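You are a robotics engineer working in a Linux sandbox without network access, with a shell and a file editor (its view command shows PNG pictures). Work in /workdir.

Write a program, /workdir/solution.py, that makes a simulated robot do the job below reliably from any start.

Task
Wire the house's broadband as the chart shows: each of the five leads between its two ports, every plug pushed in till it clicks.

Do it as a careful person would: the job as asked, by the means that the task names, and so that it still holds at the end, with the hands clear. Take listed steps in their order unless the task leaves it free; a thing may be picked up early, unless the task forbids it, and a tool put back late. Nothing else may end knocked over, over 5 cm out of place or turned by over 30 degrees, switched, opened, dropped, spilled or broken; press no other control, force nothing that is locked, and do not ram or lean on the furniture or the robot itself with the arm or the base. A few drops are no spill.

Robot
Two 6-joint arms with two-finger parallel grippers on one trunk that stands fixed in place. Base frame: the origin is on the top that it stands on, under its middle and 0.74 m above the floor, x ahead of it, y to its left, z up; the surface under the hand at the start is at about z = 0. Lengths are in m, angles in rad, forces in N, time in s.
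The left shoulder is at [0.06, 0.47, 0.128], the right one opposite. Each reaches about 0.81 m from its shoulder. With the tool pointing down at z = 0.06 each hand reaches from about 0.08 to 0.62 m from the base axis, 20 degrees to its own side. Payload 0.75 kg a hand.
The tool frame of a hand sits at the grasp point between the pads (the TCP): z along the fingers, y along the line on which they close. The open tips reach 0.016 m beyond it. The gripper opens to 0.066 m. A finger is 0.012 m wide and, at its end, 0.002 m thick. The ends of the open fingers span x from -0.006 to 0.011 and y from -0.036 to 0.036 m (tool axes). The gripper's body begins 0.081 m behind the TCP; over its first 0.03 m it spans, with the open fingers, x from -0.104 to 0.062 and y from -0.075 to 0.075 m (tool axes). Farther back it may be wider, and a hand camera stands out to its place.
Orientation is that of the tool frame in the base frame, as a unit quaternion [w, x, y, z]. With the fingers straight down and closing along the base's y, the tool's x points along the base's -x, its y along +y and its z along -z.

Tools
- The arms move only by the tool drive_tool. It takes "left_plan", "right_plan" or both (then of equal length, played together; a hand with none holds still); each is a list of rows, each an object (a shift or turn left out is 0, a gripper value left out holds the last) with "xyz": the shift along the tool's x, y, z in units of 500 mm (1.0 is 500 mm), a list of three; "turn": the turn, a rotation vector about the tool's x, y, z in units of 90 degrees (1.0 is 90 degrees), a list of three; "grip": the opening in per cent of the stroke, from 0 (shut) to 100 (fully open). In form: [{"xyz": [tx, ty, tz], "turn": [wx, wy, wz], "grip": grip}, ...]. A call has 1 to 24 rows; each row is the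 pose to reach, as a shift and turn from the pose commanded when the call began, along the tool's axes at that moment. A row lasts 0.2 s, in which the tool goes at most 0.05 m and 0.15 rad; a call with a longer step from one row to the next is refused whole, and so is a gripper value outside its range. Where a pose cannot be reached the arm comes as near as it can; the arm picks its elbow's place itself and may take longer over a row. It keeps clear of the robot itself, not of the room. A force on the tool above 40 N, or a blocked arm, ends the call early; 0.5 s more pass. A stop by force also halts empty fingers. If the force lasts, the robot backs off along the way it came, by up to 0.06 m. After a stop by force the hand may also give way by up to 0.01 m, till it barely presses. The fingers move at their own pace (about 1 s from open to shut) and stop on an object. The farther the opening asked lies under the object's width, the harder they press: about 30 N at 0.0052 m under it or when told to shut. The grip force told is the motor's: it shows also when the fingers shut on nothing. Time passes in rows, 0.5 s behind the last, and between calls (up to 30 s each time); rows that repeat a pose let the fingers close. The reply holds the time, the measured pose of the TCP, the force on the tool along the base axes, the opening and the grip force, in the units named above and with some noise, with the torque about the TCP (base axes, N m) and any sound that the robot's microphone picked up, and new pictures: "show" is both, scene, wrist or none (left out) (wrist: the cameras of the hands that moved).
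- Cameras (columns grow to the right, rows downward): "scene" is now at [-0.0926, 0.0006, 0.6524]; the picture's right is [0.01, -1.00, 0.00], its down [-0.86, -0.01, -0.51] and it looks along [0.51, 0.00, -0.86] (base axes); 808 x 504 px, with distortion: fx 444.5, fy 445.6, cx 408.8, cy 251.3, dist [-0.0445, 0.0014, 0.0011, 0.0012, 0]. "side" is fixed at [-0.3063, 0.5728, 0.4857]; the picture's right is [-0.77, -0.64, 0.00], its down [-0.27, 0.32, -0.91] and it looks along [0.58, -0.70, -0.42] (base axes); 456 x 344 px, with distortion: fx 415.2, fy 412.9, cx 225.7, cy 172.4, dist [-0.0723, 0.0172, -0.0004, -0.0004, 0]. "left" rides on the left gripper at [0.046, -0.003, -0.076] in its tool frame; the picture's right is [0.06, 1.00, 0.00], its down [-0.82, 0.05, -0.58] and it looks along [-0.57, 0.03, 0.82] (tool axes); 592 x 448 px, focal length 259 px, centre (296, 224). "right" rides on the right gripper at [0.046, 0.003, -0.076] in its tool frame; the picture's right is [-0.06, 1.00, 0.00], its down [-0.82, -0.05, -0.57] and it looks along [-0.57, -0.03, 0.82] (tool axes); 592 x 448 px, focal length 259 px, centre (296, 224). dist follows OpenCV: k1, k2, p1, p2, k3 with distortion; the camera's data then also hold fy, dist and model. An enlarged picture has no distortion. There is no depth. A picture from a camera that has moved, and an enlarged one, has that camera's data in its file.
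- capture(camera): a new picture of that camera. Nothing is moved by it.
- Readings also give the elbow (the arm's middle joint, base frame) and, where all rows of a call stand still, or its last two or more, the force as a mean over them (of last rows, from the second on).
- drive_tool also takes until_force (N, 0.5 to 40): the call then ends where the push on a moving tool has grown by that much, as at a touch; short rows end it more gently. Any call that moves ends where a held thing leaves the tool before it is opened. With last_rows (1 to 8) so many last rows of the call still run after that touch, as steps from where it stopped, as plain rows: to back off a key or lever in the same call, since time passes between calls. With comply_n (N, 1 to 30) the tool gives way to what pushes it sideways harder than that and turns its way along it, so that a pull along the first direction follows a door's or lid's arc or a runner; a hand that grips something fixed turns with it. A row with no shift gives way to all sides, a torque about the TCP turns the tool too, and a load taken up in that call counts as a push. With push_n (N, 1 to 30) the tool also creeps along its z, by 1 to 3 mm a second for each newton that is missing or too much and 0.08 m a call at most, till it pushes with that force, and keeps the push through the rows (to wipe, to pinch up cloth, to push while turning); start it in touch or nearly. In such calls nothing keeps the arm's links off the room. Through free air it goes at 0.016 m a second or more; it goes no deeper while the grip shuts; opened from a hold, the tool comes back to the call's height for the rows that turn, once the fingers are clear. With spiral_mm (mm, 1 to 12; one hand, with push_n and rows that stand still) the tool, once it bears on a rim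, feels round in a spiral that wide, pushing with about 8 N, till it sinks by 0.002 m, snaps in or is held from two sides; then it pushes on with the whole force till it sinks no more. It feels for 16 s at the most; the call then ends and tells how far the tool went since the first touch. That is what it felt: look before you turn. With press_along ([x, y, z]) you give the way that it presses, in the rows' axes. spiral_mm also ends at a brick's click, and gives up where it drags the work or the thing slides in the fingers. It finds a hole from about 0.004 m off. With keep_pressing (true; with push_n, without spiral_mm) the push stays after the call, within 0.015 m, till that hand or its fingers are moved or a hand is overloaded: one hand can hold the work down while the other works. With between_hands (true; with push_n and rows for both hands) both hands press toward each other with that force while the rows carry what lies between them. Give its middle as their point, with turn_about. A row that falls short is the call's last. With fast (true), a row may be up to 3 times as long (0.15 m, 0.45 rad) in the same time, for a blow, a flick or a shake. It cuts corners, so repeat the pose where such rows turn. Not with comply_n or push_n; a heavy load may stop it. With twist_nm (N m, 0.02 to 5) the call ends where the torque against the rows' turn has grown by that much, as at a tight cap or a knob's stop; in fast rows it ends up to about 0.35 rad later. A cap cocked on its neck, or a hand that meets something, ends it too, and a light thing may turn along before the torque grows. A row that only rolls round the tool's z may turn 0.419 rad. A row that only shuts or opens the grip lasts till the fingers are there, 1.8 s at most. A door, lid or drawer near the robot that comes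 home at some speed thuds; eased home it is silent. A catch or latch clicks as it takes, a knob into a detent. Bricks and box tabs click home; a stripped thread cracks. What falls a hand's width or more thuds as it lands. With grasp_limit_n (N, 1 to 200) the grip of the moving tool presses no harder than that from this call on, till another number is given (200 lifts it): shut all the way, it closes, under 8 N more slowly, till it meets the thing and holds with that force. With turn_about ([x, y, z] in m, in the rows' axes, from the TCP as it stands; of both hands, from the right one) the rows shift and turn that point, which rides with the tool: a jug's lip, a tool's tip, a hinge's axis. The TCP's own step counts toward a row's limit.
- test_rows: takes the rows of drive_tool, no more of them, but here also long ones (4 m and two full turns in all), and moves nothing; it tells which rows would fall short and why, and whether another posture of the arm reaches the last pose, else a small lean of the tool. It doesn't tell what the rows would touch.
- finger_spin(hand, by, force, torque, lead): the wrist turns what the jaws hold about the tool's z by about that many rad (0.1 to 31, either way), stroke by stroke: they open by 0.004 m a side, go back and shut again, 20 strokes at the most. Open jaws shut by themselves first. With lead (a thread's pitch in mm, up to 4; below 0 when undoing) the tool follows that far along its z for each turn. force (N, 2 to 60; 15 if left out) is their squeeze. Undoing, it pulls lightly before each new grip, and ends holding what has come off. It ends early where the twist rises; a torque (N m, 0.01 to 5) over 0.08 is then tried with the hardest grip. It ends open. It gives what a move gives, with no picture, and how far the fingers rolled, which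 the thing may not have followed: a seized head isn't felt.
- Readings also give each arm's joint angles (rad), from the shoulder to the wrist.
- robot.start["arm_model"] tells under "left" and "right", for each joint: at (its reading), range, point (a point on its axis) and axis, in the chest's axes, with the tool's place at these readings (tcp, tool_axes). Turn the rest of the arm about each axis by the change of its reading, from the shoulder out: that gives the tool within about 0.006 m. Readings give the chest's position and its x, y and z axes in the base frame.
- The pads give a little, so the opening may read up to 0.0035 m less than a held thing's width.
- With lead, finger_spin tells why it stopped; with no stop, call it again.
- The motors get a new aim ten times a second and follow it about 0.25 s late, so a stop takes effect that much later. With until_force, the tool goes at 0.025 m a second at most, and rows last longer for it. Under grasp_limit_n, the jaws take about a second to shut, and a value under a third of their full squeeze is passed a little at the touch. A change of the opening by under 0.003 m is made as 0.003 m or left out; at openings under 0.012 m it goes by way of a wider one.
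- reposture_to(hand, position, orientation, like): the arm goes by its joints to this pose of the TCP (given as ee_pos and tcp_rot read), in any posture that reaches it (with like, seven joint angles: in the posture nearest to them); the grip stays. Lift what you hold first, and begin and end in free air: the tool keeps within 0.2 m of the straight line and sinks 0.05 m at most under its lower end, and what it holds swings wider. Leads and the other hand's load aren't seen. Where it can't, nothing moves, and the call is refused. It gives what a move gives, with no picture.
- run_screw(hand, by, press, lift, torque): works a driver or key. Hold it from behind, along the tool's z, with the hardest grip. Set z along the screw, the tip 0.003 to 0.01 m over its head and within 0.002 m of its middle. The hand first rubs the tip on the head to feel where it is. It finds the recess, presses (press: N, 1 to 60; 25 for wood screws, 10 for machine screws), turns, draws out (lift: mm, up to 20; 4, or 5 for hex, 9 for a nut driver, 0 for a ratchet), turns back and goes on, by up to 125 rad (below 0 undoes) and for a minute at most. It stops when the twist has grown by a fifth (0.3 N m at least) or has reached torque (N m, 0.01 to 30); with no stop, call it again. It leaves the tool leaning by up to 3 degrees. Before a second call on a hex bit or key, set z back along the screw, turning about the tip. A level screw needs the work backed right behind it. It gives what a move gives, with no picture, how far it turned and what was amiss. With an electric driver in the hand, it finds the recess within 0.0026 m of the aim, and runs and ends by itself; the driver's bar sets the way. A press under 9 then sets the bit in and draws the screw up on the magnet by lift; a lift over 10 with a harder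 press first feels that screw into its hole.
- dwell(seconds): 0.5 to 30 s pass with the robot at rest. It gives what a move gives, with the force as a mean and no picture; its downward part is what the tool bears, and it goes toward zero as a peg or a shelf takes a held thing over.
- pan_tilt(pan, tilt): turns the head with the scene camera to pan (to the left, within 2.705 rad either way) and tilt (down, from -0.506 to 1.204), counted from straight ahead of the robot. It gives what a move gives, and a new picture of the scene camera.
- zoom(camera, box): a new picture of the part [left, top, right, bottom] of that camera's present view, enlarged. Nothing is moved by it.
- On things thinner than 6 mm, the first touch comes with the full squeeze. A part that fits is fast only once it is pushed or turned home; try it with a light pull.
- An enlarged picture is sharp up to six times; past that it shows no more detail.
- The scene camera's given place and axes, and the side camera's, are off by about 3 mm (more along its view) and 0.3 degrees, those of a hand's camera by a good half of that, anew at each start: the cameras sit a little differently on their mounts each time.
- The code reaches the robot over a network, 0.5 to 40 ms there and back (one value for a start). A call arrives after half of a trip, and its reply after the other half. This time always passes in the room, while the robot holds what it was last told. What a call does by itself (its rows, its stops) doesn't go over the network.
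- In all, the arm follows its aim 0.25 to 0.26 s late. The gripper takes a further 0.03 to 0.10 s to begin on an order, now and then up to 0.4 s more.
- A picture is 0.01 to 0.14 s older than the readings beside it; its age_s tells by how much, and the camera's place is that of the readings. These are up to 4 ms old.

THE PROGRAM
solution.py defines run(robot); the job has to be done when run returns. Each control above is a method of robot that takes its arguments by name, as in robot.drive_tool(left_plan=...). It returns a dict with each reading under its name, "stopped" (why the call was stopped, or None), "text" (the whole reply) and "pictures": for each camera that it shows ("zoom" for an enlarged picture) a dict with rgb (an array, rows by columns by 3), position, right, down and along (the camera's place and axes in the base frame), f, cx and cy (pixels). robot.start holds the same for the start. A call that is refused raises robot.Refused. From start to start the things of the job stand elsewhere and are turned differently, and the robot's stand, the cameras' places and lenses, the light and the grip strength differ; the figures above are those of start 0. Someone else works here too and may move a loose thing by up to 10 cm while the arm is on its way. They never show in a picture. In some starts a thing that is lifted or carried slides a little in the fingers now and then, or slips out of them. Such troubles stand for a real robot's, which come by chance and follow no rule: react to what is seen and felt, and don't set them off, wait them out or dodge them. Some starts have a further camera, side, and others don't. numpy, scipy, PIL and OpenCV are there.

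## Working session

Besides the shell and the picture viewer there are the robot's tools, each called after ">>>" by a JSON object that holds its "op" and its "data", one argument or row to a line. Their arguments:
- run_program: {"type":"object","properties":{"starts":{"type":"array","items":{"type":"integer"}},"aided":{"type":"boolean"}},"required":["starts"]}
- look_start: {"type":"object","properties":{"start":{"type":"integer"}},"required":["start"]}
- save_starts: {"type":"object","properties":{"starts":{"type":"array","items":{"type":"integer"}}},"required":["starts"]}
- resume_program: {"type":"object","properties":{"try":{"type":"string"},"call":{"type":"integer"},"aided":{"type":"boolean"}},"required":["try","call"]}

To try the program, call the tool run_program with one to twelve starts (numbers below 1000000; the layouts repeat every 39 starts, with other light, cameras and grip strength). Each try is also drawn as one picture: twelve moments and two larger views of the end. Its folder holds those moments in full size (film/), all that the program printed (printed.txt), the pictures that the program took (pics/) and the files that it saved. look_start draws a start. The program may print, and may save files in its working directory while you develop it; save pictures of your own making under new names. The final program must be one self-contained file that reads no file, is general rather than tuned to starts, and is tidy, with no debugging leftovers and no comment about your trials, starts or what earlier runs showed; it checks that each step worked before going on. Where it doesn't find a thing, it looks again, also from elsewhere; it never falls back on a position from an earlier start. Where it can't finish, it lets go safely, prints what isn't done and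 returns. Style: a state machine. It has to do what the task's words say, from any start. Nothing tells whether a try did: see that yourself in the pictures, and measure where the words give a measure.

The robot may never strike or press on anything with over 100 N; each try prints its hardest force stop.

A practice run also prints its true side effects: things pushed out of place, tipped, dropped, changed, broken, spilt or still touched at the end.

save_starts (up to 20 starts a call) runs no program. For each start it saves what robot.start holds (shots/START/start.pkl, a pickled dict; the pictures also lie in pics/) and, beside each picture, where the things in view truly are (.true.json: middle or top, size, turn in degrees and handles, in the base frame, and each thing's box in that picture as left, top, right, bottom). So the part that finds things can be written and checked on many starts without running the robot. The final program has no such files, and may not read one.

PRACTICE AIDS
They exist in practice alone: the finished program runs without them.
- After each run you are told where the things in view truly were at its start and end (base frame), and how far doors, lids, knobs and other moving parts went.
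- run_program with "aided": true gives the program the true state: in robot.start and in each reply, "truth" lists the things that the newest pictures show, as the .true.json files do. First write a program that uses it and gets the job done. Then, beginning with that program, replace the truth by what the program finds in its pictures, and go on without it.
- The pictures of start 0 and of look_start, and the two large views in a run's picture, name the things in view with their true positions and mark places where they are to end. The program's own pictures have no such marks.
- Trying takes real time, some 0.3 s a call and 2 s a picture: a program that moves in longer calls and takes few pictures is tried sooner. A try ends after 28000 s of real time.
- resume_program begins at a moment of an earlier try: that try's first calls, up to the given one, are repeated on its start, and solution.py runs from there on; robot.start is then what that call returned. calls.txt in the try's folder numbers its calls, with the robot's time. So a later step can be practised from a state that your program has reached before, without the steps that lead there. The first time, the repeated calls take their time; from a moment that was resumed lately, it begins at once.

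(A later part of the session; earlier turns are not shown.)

```bash
cd /workdir && ls && wc -l src/*.py && cat dev/build.py && cat src/a_geom.py src/b_board.py
```

```text
dev
pics
runs
shots
solution.py
src
start0
  201 src/a_geom.py
   96 src/b_board.py
  217 src/c_plug.py
   66 src/d_chart.py
  147 src/d_survey.py
  269 src/e_arm.py
  344 src/f_plan.py
  395 src/g_job.py
 1735 total
import sys,glob,re
final='--final' in sys.argv
parts=[open(f).read() for f in sorted(glob.glob('/workdir/src/*.py'))]
extra=[open('/workdir/dev/'+f).read() for f in sys.argv[1:] if f[0]!='-']
s=''.join(parts)
if final:
    s=''.join(l for l in s.splitlines(True) if not l.strip().startswith('trace('))
    assert 'trace' not in s
elif not any('def trace' in e for e in extra): s+='\n\ndef trace(*a,**k): pass\n'
s+=''.join('\n\n'+e for e in extra)
compile(s,'solution.py','exec')
open('/workdir/solution.py','w').write(s)
import itertools
from contextlib import suppress
from dataclasses import dataclass

import cv2
import numpy as np
from scipy import ndimage
from scipy.optimize import linear_sum_assignment
from scipy.spatial.transform import Rotation

MM = 0.001
DEG = np.pi / 180


# ------------------------------------------------------------------ geometry

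def rot(vector):
    return Rotation.from_rotvec(vector).as_matrix()


def rotvec(matrix):
    return Rotation.from_matrix(matrix).as_rotvec()


def pose(position=(0, 0, 0), turn=(0, 0, 0)):
    """A 4 x 4 pose from a position and a rotation vector or matrix."""
    T = np.eye(4)
    T[:3, :3] = turn if np.ndim(turn) == 2 else rot(turn)
    T[:3, 3] = position
    return T


def flat_pose(x, y, z, yaw):
    return pose((x, y, z), (0, 0, yaw))


def inv(T):
    return pose(-T[:3, :3].T @ T[:3, 3], T[:3, :3].T)


def move(T, points):
    return np.asarray(points) @ T[:3, :3].T + T[:3, 3]


def difference(A, B):
    """Shift and turn that take pose A to pose B, along the axes of A."""
    D = inv(A) @ B
    return np.r_[D[:3, 3], rotvec(D[:3, :3])]


def stepped(T, step):
    return T @ pose(step[:3], step[3:])


def spread_at(T, spread):
    """The covariance of a small step in one frame, given its spreads in a frame that lies at T in it."""
    R = T[:3, :3]
    A = np.block([[R, np.cross(T[:3, 3], R.T).T], [np.zeros((3, 3)), R]]) * spread
    return A @ A.T


def heading(way):
    return np.arctan2(way[1], way[0])


def yaw_of(T):
    return heading(T[:3, 0])


def unit(v):
    return v / np.maximum(np.linalg.norm(v, axis=-1, keepdims=True), 1e-12)


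def norm(v):
    return np.linalg.norm(v, axis=-1)


def grid(*axes):
    return np.stack(np.meshgrid(*axes, indexing="ij"), -1).reshape(-1, len(axes))


def blur(image, sigma):
    return cv2.GaussianBlur(np.asarray(image, np.float32), (0, 0), sigma)


def logs(rgb):
    return np.log(np.asarray(rgb, np.float32) + 5)


class View:
    """A picture without distortion, and the pose that is read for its camera."""

    def __init__(self, picture):
        self.rgb = np.asarray(picture["rgb"], np.float32)[..., :3]
        self.height, self.width = self.rgb.shape[:2]
        self.f = float(picture["f"])
        self.centre = np.array([picture["cx"], picture["cy"]], float) - 0.5
        axes = np.array([picture["right"], picture["down"], picture["along"]], float).T
        self.T = pose(picture["position"], rot(rotvec(axes)))

    def pixels(self, points):
        """Where points, given in the camera's frame, fall in the picture."""
        return self.f * points[..., :2] / np.maximum(points[..., 2:], 1e-3) + self.centre

    def inside(self, pixels, margin=1):
        u, v = pixels[..., 0], pixels[..., 1]
        return (u >= margin) & (u <= self.width - 1 - margin) & (v >= margin) & (v <= self.height - 1 - margin)


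def sample(image, pixels):
    """Bilinear samples of an image at an array of (column, row) places."""
    flat = np.asarray(pixels, np.float32).reshape(-1, 2)
    padded = np.zeros((-(-len(flat) // 1024) * 1024, 2), np.float32)
    padded[:len(flat)] = flat
    out = cv2.remap(image, padded.reshape(-1, 1024, 2), None, cv2.INTER_LINEAR, borderMode=cv2.BORDER_REPLICATE)
    return out.reshape((-1,) + image.shape[2:])[:len(flat)].reshape(pixels.shape[:-1] + image.shape[2:])


# -------------------------------------------------------------- edge fitting

class Edges:
    """Points on a model's edges: place, direction, the side that counts as outward, the step in
    brightness expected that way (0: any change of colour), how far to search at most, and a tag."""

    def __init__(self):
        self.parts = []

    def line(self, start, end, outward, count, step=0, reach=1.0, tag=0):
        start, end = np.array(start, float), np.array(end, float)
        places = start + (end - start) * ((np.arange(count) + 0.5) / count)[:, None]
        self.parts.append(np.c_[places, np.tile(np.r_[unit(end - start), outward, step, reach, tag], (count, 1))])

    def table(self):
        return np.vstack(self.parts) if self.parts else np.zeros((0, 12))


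def find_edges(view, T, table, reach, hidden=None):
    """Looks across each model edge for the picture's edge. Gives the image normals, the places found,
    which points could be looked at and which of them showed an edge."""
    points = move(T, table[:, :3])
    pixels = view.pixels(points)
    along = unit(view.pixels(move(T, table[:, :3] + 1e-4 * table[:, 3:6])) - pixels)
    normal = along[:, ::-1] * [1, -1]
    outward = view.pixels(move(T, table[:, :3] + 1e-4 * table[:, 6:9])) - pixels
    normal *= np.where((normal * outward).sum(1) < 0, -1, 1)[:, None]
    limit = np.maximum(np.minimum(reach, table[:, 10]) * view.f / points[:, 2].clip(0.02), 1.6)
    half = int(min(limit.max(), 40)) + 3
    offsets = np.arange(-half, half + 1.0)
    lines = pixels[:, None] + offsets[:, None] * normal[:, None]
    profile = sum(sample(view.rgb, lines + k * along[:, None]) for k in (-1.2, 0, 1.2)) / 3
    slope = ndimage.gaussian_filter1d(profile, 0.8, axis=1, order=1)
    strength = np.where(table[:, 9:10] == 0, norm(slope) / np.sqrt(3), slope.mean(2) * table[:, 9:10])
    peak = np.zeros(strength.shape, bool)
    peak[:, 1:-1] = (strength[:, 1:-1] >= strength[:, :-2]) & (strength[:, 1:-1] > strength[:, 2:])
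    peak &= (np.abs(offsets) <= limit[:, None]) & (strength > 1.5)
    merit = np.where(peak, np.sqrt(strength.clip(0)) * np.exp(-0.7 * (offsets / limit[:, None]) ** 2), 0)
    best = merit.argmax(1).clip(1, len(offsets) - 2)
    rows = np.arange(len(table))
    a, b, c = (strength[rows, best + k] for k in (-1, 0, 1))
    shift = offsets[best] + (0.5 * (a - c) / np.minimum(a - 2 * b + c, -1e-6)).clip(-1, 1)
    visible = view.inside(pixels, 3) & (points[:, 2] > 0.02)
    if hidden is not None:
        visible &= sample(hidden, pixels) < 0.5
    return normal, pixels + shift[:, None] * normal, visible, visible & (merit[rows, best] > 0)


class Fit:
    """A model's pose in the camera's frame, and how well the picture bears it out."""

    def __init__(self, T, table, visible, agree, information):
        self.T, self.table, self.visible, self.agree, self.information = T, table, visible, agree, information

    def share(self, *tags):
        """The share of the visible edge points, of these tags or of all, that lie on edges."""
        chosen = self.visible & (np.isin(self.table[:, 11], tags) if tags else True)
        return (self.agree & chosen).sum() / max(chosen.sum(), 6)

    def count(self, *tags):
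        return int((self.agree & np.isin(self.table[:, 11], tags)).sum())


def fit_edges(view, T, model, prior, reaches, hidden=None):
    """Moves the pose T (model to camera) till the edges of model(T) lie on the picture's.
    prior is (pose, spread or covariance of its six coordinates); reaches are search widths in m."""
    mean, spread = prior
    belief = np.linalg.inv(spread) if np.ndim(spread) == 2 else np.diag(1 / np.square(spread))
    for reach in reaches:
        table = model(T)
        normal, found, visible, seen = find_edges(view, T, table, reach, hidden)
        tolerance = max(0.4 * reach * view.f / max(T[2, 3], 0.03), 0.7)
        for _ in range(4):
            points = move(T, table[:, :3])
            error = ((found - view.pixels(points)) * normal).sum(1)
            pull = np.c_[normal, -(normal * points[:, :2]).sum(1) / points[:, 2]] * view.f / points[:, 2:]
            pull = pull @ T[:3, :3]
            J = np.c_[pull, np.cross(table[:, :3], pull)]
            weight = seen / (1 + (error / tolerance) ** 2) ** 2 / (2 * tolerance) ** 2
            information = J.T @ (J * weight[:, None])
            T = stepped(T, np.linalg.solve(information + belief, J.T @ (weight * error) + belief @ difference(T, mean)))
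    error = ((found - view.pixels(move(T, table[:, :3]))) * normal).sum(1)
    return Fit(T, table, visible, seen & (np.abs(error) < 1.5 * tolerance), information)


# ------------------------------------------------------------------ the board
# Its frame: origin in the middle of the port LAN 2, x into the ports, y to the left, z up.

PORTS = {"LINE": 181.2 * MM, "WAN": 80 * MM}
PORTS.update({f"LAN {k + 1}": (34 - 34 * k) * MM for k in range(4)})
PORTS.update({f"ROOM {k + 1}": (-165.7 - 42 * k) * MM for k in range(4)})
PORT_Y = np.array(list(PORTS.values()))
FACE_STEP = np.array([-1 if name[1:3] == "AN" else 1 for name in PORTS])  # the router's face is the dark one
PORT_HEIGHT = 0.055
BOARD_ENDS = (-0.345, 0.25)


def port_pose(board, name):
    return board @ pose((0, PORTS[name], 0))


def port_edges(names):
    """The edges of these ports' holes and frames, tagged with the port's number."""
    edges = Edges()
    for number, name in enumerate(PORTS):
        if name not in names:
            continue
        y = PORTS[name]
        for x, w, h, step in ((-0.4 * MM, 6.5 * MM, 4.5 * MM, 1), (0, 11 * MM, 8.5 * MM, FACE_STEP[number])):
            for s in (-1, 1):
                edges.line((x, y + s * w, -0.85 * h), (x, y + s * w, 0.85 * h), (0, s, 0), 8, step, 3 * MM, number)
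                edges.line((x, y - 0.85 * w, s * h), (x, y + 0.85 * w, s * h), (0, 0, s), 10, step, 3 * MM, number)
    return edges.table()


def port_scores(view, poses, table, hidden=None):
    """For each pose of the board (to the camera): how much of these edges the picture shows."""
    middle = poses[len(poses) // 2]
    table = table[view.inside(view.pixels(move(middle, table[:, :3])), -view.width / 3)][1::4]
    if len(table) == 0:
        return np.zeros(len(poses))
    points = (table[:, None, :3] + [[-1.2 * MM], [1.2 * MM]] * table[:, None, 6:9]).astype(np.float32)
    distance = move(middle, table[:, :3])[:, 2].mean()
    grey = logs(blur(view.rgb.mean(2), max(0.6, 0.5 * MM * view.f / distance)))
    scores = []
    for part in np.array_split(poses.astype(np.float32), len(poses) // 2000 + 1):
        pixels = view.pixels(np.einsum("nij,pkj->npki", part[:, :3, :3], points, optimize=True)
                             + part[:, None, None, :3, 3])
        tones, usable = sample(grey, pixels), view.inside(pixels)
        if hidden is not None:
            usable &= sample(hidden, pixels) < 0.5
        steps = (tones[..., 1] - tones[..., 0]) * table[:, 9]
        scores.append(((steps.clip(-0.3, 0.3) - 0.05) * usable.all(2)).sum(1))
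    return np.concatenate(scores)


def shifted(poses, shifts):
    """Each pose moved by each shift."""
    out = np.repeat(np.asarray(poses), len(shifts), 0)
    out[:, :3, 3] += np.tile(shifts, (len(poses), 1))
    return out


def find_board(view):
    """The board's pose from a picture of the head camera, or None."""
    to_camera = inv(view.T)
    xs, ys = np.arange(0.25, 0.65, MM), np.arange(-0.6, 0.6, MM)
    places = np.c_[grid(xs, ys), np.full(len(xs) * len(ys), PORT_HEIGHT)]
    grey = logs(blur(view.rgb.mean(2), 0.7))

    def tone(dy, dz):
        return sample(grey, view.pixels(move(to_camera, places + [0, dy * MM, dz * MM]))).reshape(len(xs), len(ys))

    frame = np.min([tone(9, 0), tone(-9, 0), tone(0, 6.7), tone(0, -6.7)], 0)
    holes = (frame - np.max([tone(3, 0), tone(-3, 0)], 0)).clip(0, 0.4)
    candidates = []
    for yaw in np.arange(-15, 15.1, 0.4) * DEG:
        total = sum(np.roll(holes, (round(np.sin(yaw) * y / MM), -round(np.cos(yaw) * y / MM)), (0, 1)) for y in PORT_Y)
        i, j = np.unravel_index(total.argmax(), total.shape)
        candidates.append(to_camera @ flat_pose(xs[i], ys[j], PORT_HEIGHT, yaw))
    table = port_edges(PORTS)
    T = candidates[port_scores(view, np.array(candidates), table).argmax()]
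    fit = fit_edges(view, T, lambda _: table, (T, [0.01, 0.01, 1e-4, 1e-3, 1e-3, 0.05]), np.array([2.5, 1.5, 1]) * MM)
    found = sum(fit.share(number) > 0.4 for number in range(len(PORTS)))
    return view.T @ fit.T if found >= 9 and fit.share() > 0.6 else None


def sight_ports(view, hidden, camera, board, names, spread):
    """Fits these ports in a picture of a hand's camera. spread tells how far the tool's pose may be off."""
    to_camera, in_tool = inv(camera), camera @ inv(view.T) @ board
    reach = 3 * spread[0]
    across = np.linspace(-reach, reach, 1 + 2 * int(np.ceil(reach / MM)))
    turns = np.arange(-int(spread[5] / DEG), int(spread[5] / DEG) + 1) * 2.5 * DEG
    shifts = grid(across, across, [-reach / 2, 0, reach / 2])
    poses = shifted([to_camera @ pose(turn=(0, 0, turn)) @ in_tool for turn in turns], shifts)
    table = port_edges(names)
    scores = port_scores(view, poses, table, hidden) - 0.5 * (np.tile(norm(shifts), len(turns)) / reach) ** 2
    prior = to_camera @ in_tool, spread_at(inv(in_tool), spread)
    return fit_edges(view, poses[scores.argmax()], lambda _: table, prior, np.array([2, 1.4, 1, 0.7]) * MM, hidden)
```

```bash
cd /workdir && cat src/c_plug.py src/d_chart.py
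```

```text
# ------------------------------------------------------------------ the plugs
# A plug's frame: origin in the middle of the boot's front face, x to the tip, z on the contacts' side.

NOSE = np.array([[-2, -5.9, -4], [13, 5.9, 4]]) * MM
BOOT = np.array([[-24, -7, -6], [0, 7, 6]]) * MM
TAIL = np.array([[-60, -3.5, -3.5], [-24, 3.5, 3.5]]) * MM
TIP = pose((NOSE[1, 0], 0, 0))
CONTACTS = np.array([10.25, 0, 4.05]) * MM
CONTACT_YS = (np.arange(8) - 3.5) * 1.03 * MM
LYING_HEIGHT, CORD_RADIUS = BOOT[1, 2], 2.1 * MM
GRASPED = np.array([-10, 0, 0]) * MM  # where the fingers take it
BOOT_SIDE, BOOT_FRONT, BOOT_BACK, NOSE_SIDE, NOSE_TIP, SLEEVE, CONTACT_SIDE, CONTACT_END = range(8)

# Hues as log(red / green) and log(blue / green), less those of the table top.
HUES = {"grey": (-0.06, 0.13), "blue": (-0.45, 0.62), "green": (-0.60, -0.39),
        "yellow": (0.13, -1.05), "red": (1.0, 0.03)}


def hue_of(tones):
    return tones[..., [0, 2]] - tones[..., 1:2]


def likeness(tones, colour):
    """From 0 to 1: how much these tones (logs less the table's) look like a lead's colour."""
    aim = np.array(HUES[colour], np.float32)
    size, hue = norm(aim), hue_of(tones)
    part = hue @ aim / size ** 2
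    off = np.abs(hue @ (aim[::-1] * [1, -1]).astype(np.float32)) / size
    like = ((part - (0.5 if colour == "yellow" else 0.25)) / 0.3).clip(0, 1) * (2 - off / (0.05 + 0.13 * size)).clip(0, 1)
    if colour == "grey":
        like *= (3.2 - part).clip(0, 1) * ((tones[..., 1] + 1.3) / 0.3).clip(0, 1)
    return like


def behind(eye, points, box):
    """Which points this box hides from the eye."""
    rays = eye - points + 1e-9
    a, b = (box[0] - points) / rays, (box[1] - points) / rays
    leave = np.maximum(a, b).min(1)
    return (leave > np.minimum(a, b).max(1)) & (leave > 0.002)


def outline_box(edges, eye, box, radius, tags):
    """Adds the outline of a box with rounded edges; tags are for its long, front and back edges."""
    middle, half = box.mean(0), (box[1] - box[0]) / 2 - radius
    for axis, signs in itertools.product(range(3), itertools.product((-1, 1), repeat=2)):
        corner, along = np.insert(signs, axis, 0), np.eye(3)[axis]
        place = middle + corner * half
        outward = unit(np.cross(along, eye - place))
        outward *= np.sign(outward @ corner)
        tag = tags[0] if axis == 0 else tags[1] if corner[0] > 0 else tags[2]
        if tag is not None and (outward * corner >= 0).all():
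            place, span = place + radius * outward, 0.9 * half[axis] * along
            edges.line(place - span, place + span, outward, 14 if axis == 0 else 9, tag=tag)


def plug_edges(T, contacts=False):
    """The edges that a plug shows to a camera when its pose to the camera is T."""
    eye, edges = inv(T)[:3, 3], Edges()
    outline_box(edges, eye, BOOT, 1.7 * MM, (BOOT_SIDE, BOOT_FRONT, BOOT_BACK))
    outline_box(edges, eye, NOSE, 0.4 * MM, (NOSE_SIDE, NOSE_TIP, None))
    across = unit(np.cross([1, 0, 0], eye))
    for s in (-across, across):
        edges.line([-26 * MM, 0, 0] + 4.5 * MM * s, [-33 * MM, 0, 0] + 3.2 * MM * s, s, 6, tag=SLEEVE)
    if contacts:
        x, _, z = CONTACTS
        for y, s in itertools.product(CONTACT_YS, (-1, 1)):
            side, end = y + s * 0.335 * MM, x + s * 2.2 * MM
            edges.line((x - 1.5 * MM, side, z), (x + 1.5 * MM, side, z), (0, s, 0), 2, 1, 0.35 * MM, CONTACT_SIDE)
            edges.line((end, y - 1e-5, z), (end, y + 1e-5, z), (s, 0, 0), 1, 1, 0.6 * MM, CONTACT_END)
    table = edges.table()
    points, on_boot = table[:, :3], table[:, 11] <= BOOT_BACK
    hidden = np.where(on_boot, behind(eye, points, NOSE.clip([0, -1, -1], 1)) | behind(eye, points, TAIL),
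                      behind(eye, points, BOOT + [[-0.4 * MM], [0.4 * MM]]))
    return table[~hidden]


class Tones:
    """A picture as tones relative to the table top, smoothed to suit things at this distance."""

    def __init__(self, view, white, distance, hidden=None):
        self.view, self.hidden = view, hidden
        self.image = logs(blur(view.rgb, max(0.6, 0.35 * MM * view.f / distance))) - logs(white)

    def at(self, T, points, shifts=None):
        """Tones at a model's points, for each shift (camera's axes) if given, and whether they are in sight."""
        points = move(T, points).astype(np.float32)
        if shifts is not None:
            points = points + shifts.astype(np.float32)[:, None]
        pixels = self.view.pixels(points).astype(np.float32)
        usable = self.view.inside(pixels)
        if self.hidden is not None:
            usable &= sample(self.hidden, pixels) < 0.5
        return sample(self.image, pixels), usable


def plug_scores(tones, T, shifts, colour, gap=1.3 * MM):
    """How well a plug of this colour shows at pose T, moved by each of the shifts: up to 1."""
    table = plug_edges(T)[::2]
    tag = table[:, 11]
    inner, usable = tones.at(T, table[:, :3] - gap * table[:, 6:9], shifts)
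    outer, _ = tones.at(T, table[:, :3] + gap * table[:, 6:9], shifts)
    on_nose = np.isin(tag, (NOSE_SIDE, NOSE_TIP))
    fits = np.where(on_nose, np.maximum(likeness(inner, "grey"), 0.5 * (tag == NOSE_TIP)), likeness(inner, colour))
    step = inner - outer
    contrast = (norm(hue_of(step)) / np.where(on_nose, 0.12, 0.6 * norm(np.array(HUES[colour]))))
    contrast = np.maximum(contrast, np.abs(step[..., 1]) / (0.3 if colour == "grey" else 0.8)).clip(0, 1)
    score = (fits * (0.25 + 0.75 * contrast) * usable).mean(1)
    nose, _ = tones.at(T, grid([3.5 * MM, 6.5 * MM], [-2.5 * MM, 2.5 * MM], [3 * MM]), shifts)
    boot, _ = tones.at(T, grid(np.array([-20, -12, -4]) * MM, [-3.5 * MM, 3.5 * MM], [5 * MM]), shifts)
    paler = ((nose[..., 2].mean(1) - np.median(boot[..., 2], 1)) / (0.1 if colour == "blue" else 0.25)).clip(0, 1)
    return 0.6 * score + 0.2 * likeness(boot, colour).mean(1) + 0.2 * likeness(nose, "grey").mean(1) * paler


def find_contacts(view, T, reach, scales):
    """Moves a plug's pose onto the stripes of its contacts: by up to reach along and across the plug,
    and nearer or farther by these scales. Gives that pose and the match, up to 1."""
    step, tones, best = 0.1 * MM, logs(view.rgb[..., 2]), (T, -1.0)
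    xs, ys = np.arange(-36, 28) * step, np.arange(-54, 55) * step
    stripes = np.abs(ys[:, None] - CONTACT_YS).min(1) < 0.335 * MM
    pattern = -blur(np.outer(np.abs(xs) < 2.2 * MM, stripes), 1.5)
    along, across = (int(distance / step) for distance in reach)
    xs, ys = np.arange(-36 - along, 28 + along) * step, np.arange(-54 - across, 55 + across) * step
    for scale in scales:
        P = pose(move(T, CONTACTS) * (scale - 1)) @ T
        plane = sample(tones, view.pixels(move(P, CONTACTS + grid(xs, ys, [0])))).reshape(len(xs), len(ys))
        match = cv2.matchTemplate(plane - blur(plane, 8), pattern - blur(pattern, 8), cv2.TM_CCOEFF_NORMED)
        i, j = np.unravel_index(match.argmax(), match.shape)
        if match[i, j] > best[1]:
            best = P @ pose(((i - along) * step, (j - across) * step, 0)), float(match[i, j])
    return best


def best_pose(tones, poses, shifts, colour):
    """The best score and pose among the poses moved by the shifts."""
    scores = np.array([plug_scores(tones, T, shifts, colour) for T in poses])
    i, j = np.unravel_index(scores.argmax(), scores.shape)
    return float(scores[i, j]), pose(shifts[j]) @ poses[i]


def fit_plug(tones, T, spread, reach, scales, pitches, yaws):
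    """Refines a plug's pose in a close picture; spread tells how far each coordinate may be off.
    It starts from where the contacts show, at each of these pitches and yaws (degrees) till the edges fit well.
    Gives the fit, and whether the contacts show."""
    view, prior = tones.view, (T, np.array(spread, float))
    anchored, match = find_contacts(view, T, reach, scales)
    if match < 0.55:
        return fit_edges(view, T, plug_edges, prior, np.array([1.8, 1.3, 0.9, 0.6]) * MM, tones.hidden), False
    best = None
    for pitch, yaw in sorted(grid(pitches, yaws).tolist(), key=lambda angles: norm(np.array(angles))):
        start = anchored @ pose(CONTACTS, (0, pitch * DEG, yaw * DEG)) @ pose(-CONTACTS)
        fit = fit_edges(view, start, lambda P: plug_edges(P, True), prior, np.array([1.2, 0.8, 0.6, 0.4, 0.3]) * MM, tones.hidden)
        merit = fit.share() + 0.3 * fit.share(BOOT_SIDE, BOOT_FRONT) - 0.2 * difference(T, fit.T)[4] ** 2
        if best is None or merit > best[0]:
            best = merit, fit
        if merit > 1.2:
            break
    return best[1], True


def find_lying(tones, T, colour, reach):
    """Finds a plug on the table, within reach of the pose T; its cord may hold it tipped.
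    Gives its score, its fit and whether the contacts show."""
    across, found = np.arange(-reach, reach + MM, 1.3 * MM), []
    shifts = grid(across, across, np.array([-0.3, 0, 0.3]) * reach) @ T[:3, :3].T
    spread = [5 * MM] * 3 + [7 * DEG, 7 * DEG, 6 * DEG]
    for roll, pitch in sorted(grid([0, 24, -24], [0, 16, 32, -16]) * DEG, key=norm):
        tipped = pose(turn=(0, pitch, 0)) @ pose(turn=(roll, 0, 0))
        score, P = best_pose(tones, [T @ pose(turn=(0, 0, yaw)) @ tipped for yaw in np.arange(-15, 16, 5) * DEG], shifts, colour)
        fit, contacts = fit_plug(tones, P, spread, (4 * MM, 3 * MM), np.linspace(0.92, 1.08, 5), [-8, 0, 8], [-4, 0, 4])
        found.append((score + fit.share() + 0.2 * contacts - 0.1 * np.hypot(roll, pitch), score, fit, contacts))
        if contacts and fit.share() + score > 1.8:
            break
    return max(found, key=lambda entry: entry[0])[1:]


def find_held(tones, T, colour):
    """Finds a plug between the fingers, where it may have slid and tipped from the pose T."""
    spread = [6 * MM, 2 * MM, 5 * MM, 1 * DEG, 10 * DEG, 1 * DEG]
    return fit_plug(tones, T, spread, (16 * MM, 2.5 * MM), np.linspace(0.88, 1.12, 7), range(-24, 25, 6), [0])


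def find_cord(tones, T, colour, reach):
    """Finds a cord that runs along the x of the pose T, within reach to the side; its width tells its distance.
    Gives its score and pose."""
    offsets, found = np.arange(-reach, reach, 0.5 * MM), []
    for yaw in np.arange(-30, 31, 5) * DEG:
        P, shifts = T @ pose(GRASPED, (0, 0, yaw)) @ pose(-GRASPED), offsets[:, None] * T[:3, 1]
        strips = (tones.at(P, grid(np.arange(-22, 4, 2), ys, [0]) * MM, shifts) for ys in ([-1.5, 0, 1.5], [-5, 5]))
        on, beside = ((likeness(strip, colour) * usable).mean(1) for strip, usable in strips)
        scores = ndimage.gaussian_filter1d(on - 0.4 * beside, 2) - 0.1 * (offsets / reach) ** 2 - 0.2 * yaw ** 2
        found.append((scores.max(), pose(shifts[scores.argmax()]) @ P))
    score, T = max(found, key=lambda entry: entry[0])
    for search in (2.2 * MM, 1.5 * MM):
        edges, across = Edges(), unit(np.cross([1, 0, 0], inv(T)[:3, 3]))
        for s in (-across, across):
            edges.line(2 * GRASPED + CORD_RADIUS * s, CORD_RADIUS * s, s, 20)
        table = edges.table()
        normal, sides, _, seen = find_edges(tones.view, T, table, search, tones.hidden)
        both = seen[:20] & seen[20:]
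        if both.sum() < 8:
            return 0, T
        expected, shown = (np.median(((pixels[20:] - pixels[:20]) * normal[20:]).sum(1)[both])
                           for pixels in (tones.view.pixels(move(T, table[:, :3])), sides))
        T = pose(move(T, GRASPED) * (np.clip(expected / shown, 0.8, 1.2) - 1)) @ T
    return score, T


def plug_mask(view, T):
    """What a plug at this pose hides in a picture."""
    mask = np.zeros((view.height, view.width), np.uint8)
    for box in (NOSE, BOOT):
        corners = view.pixels(move(T, grid(*(box + [[-0.3 * MM], [0.3 * MM]]).T)))
        cv2.fillConvexPoly(mask, cv2.convexHull(corners.round().astype(np.int32)), 1)
    return mask.astype(np.float32)


# ------------------------------------------------------------------ the chart

CHART_BEHIND = 0.205  # about how far it stands behind the ports


def outline(ink, width):
    """What some writing looks like, whatever its size."""
    rows, columns = np.nonzero(ink)
    ink = ink[rows.min():rows.max() + 1, columns.min():columns.max() + 1].astype(np.float32)
    small = blur(cv2.resize(ink, (width, 18), interpolation=cv2.INTER_AREA), 1).ravel()
    return unit(small - small.mean())


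def text_match(ink, text):
    """How much this writing looks like the text: up to 1."""
    matches = []
    for font in (cv2.FONT_HERSHEY_SIMPLEX, cv2.FONT_HERSHEY_COMPLEX):
        page = cv2.putText(np.zeros((120, 400), np.uint8), text, (20, 90), font, 3, 255, 9)
        matches.append(outline(ink, 13 * len(text)) @ outline(page > 127, 13 * len(text)))
    return max(matches)


def name_matches(ink):
    """How much a label looks like each port's name."""
    columns = np.flatnonzero(ink.any(0))
    widest = np.diff(columns).argmax()
    spaced = np.diff(columns)[widest] > 0.28 * ink.any(1).sum()
    parts = np.hsplit(ink, [columns[widest] + 1]) if spaced else [ink]
    return [np.mean([text_match(*pair) for pair in zip(parts, name.split())]) if len(parts) == len(name.split()) else 0
            for name in PORTS]


def read_chart(view, board):
    """The two ports of each lead, the left one first, as the chart gives them; None if it can't be read."""
    zs, ys = np.arange(0.36, -0.06, -MM), np.arange(0.45, -0.55, -MM)
    places = grid(zs, ys, [CHART_BEHIND])[:, ::-1]
    sheet = sample(blur(view.rgb, 0.5), view.pixels(move(inv(view.T) @ board, places))).reshape(len(zs), len(ys), 3)
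    tones = logs(sheet) - logs(cv2.morphologyEx(blur(sheet, 1.5), cv2.MORPH_CLOSE, np.ones((45, 45), np.uint8)))
    _, marks, boxes, _ = cv2.connectedComponentsWithStats((tones.min(2) < -0.2).astype(np.uint8))
    bars = [k for k, (_, _, w, h, _) in enumerate(boxes) if 100 < w < 220 and 12 < h < w / 3]
    groups = [[k for k in bars if np.abs(boxes[k, [0, 2]] - boxes[first, [0, 2]]).max() < 20] for first in bars]
    bars = max(groups, key=len, default=[])
    if len(bars) != len(HUES):
        return None
    _, letters, sizes, middles = cv2.connectedComponentsWithStats((tones.max(2) < -0.6).astype(np.uint8))
    hues, labels = [], []
    for bar in bars:
        rows, columns = np.nonzero(marks == bar)
        hues.append(hue_of(np.median(tones[rows, columns][columns < columns.min() + 15], 0)))
        for end, side in ((columns.min(), -1), (columns.max(), 1)):
            level = rows[np.abs(columns - end) < 12].mean()
            away = (middles[:, 0] - end) * side
            word = (away > 0) & (away < 135) & (np.abs(middles[:, 1] - level) < 13) & (np.abs(sizes[:, 3] - 25) < 14)
            if not word.any():
                return None
            labels.append(name_matches(word[letters]))
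    match = np.array(labels)
    rows, chosen = linear_sum_assignment(-match)
    trace("chart", match[rows, chosen], match[rows, chosen] - np.sort(match, 1)[:, -2])
    if (match[rows, chosen] < np.maximum(match.max(1) - 0.1, 0.35)).any():
        return None
    names = np.array(list(PORTS))[chosen].reshape(-1, 2).tolist()
    _, colours = linear_sum_assignment(norm(np.array(hues)[:, None] - np.array(list(HUES.values()))))
    return {list(HUES)[colour]: sorted(pair, key=lambda name: -PORTS[name]) for colour, pair in zip(colours, names)}
```

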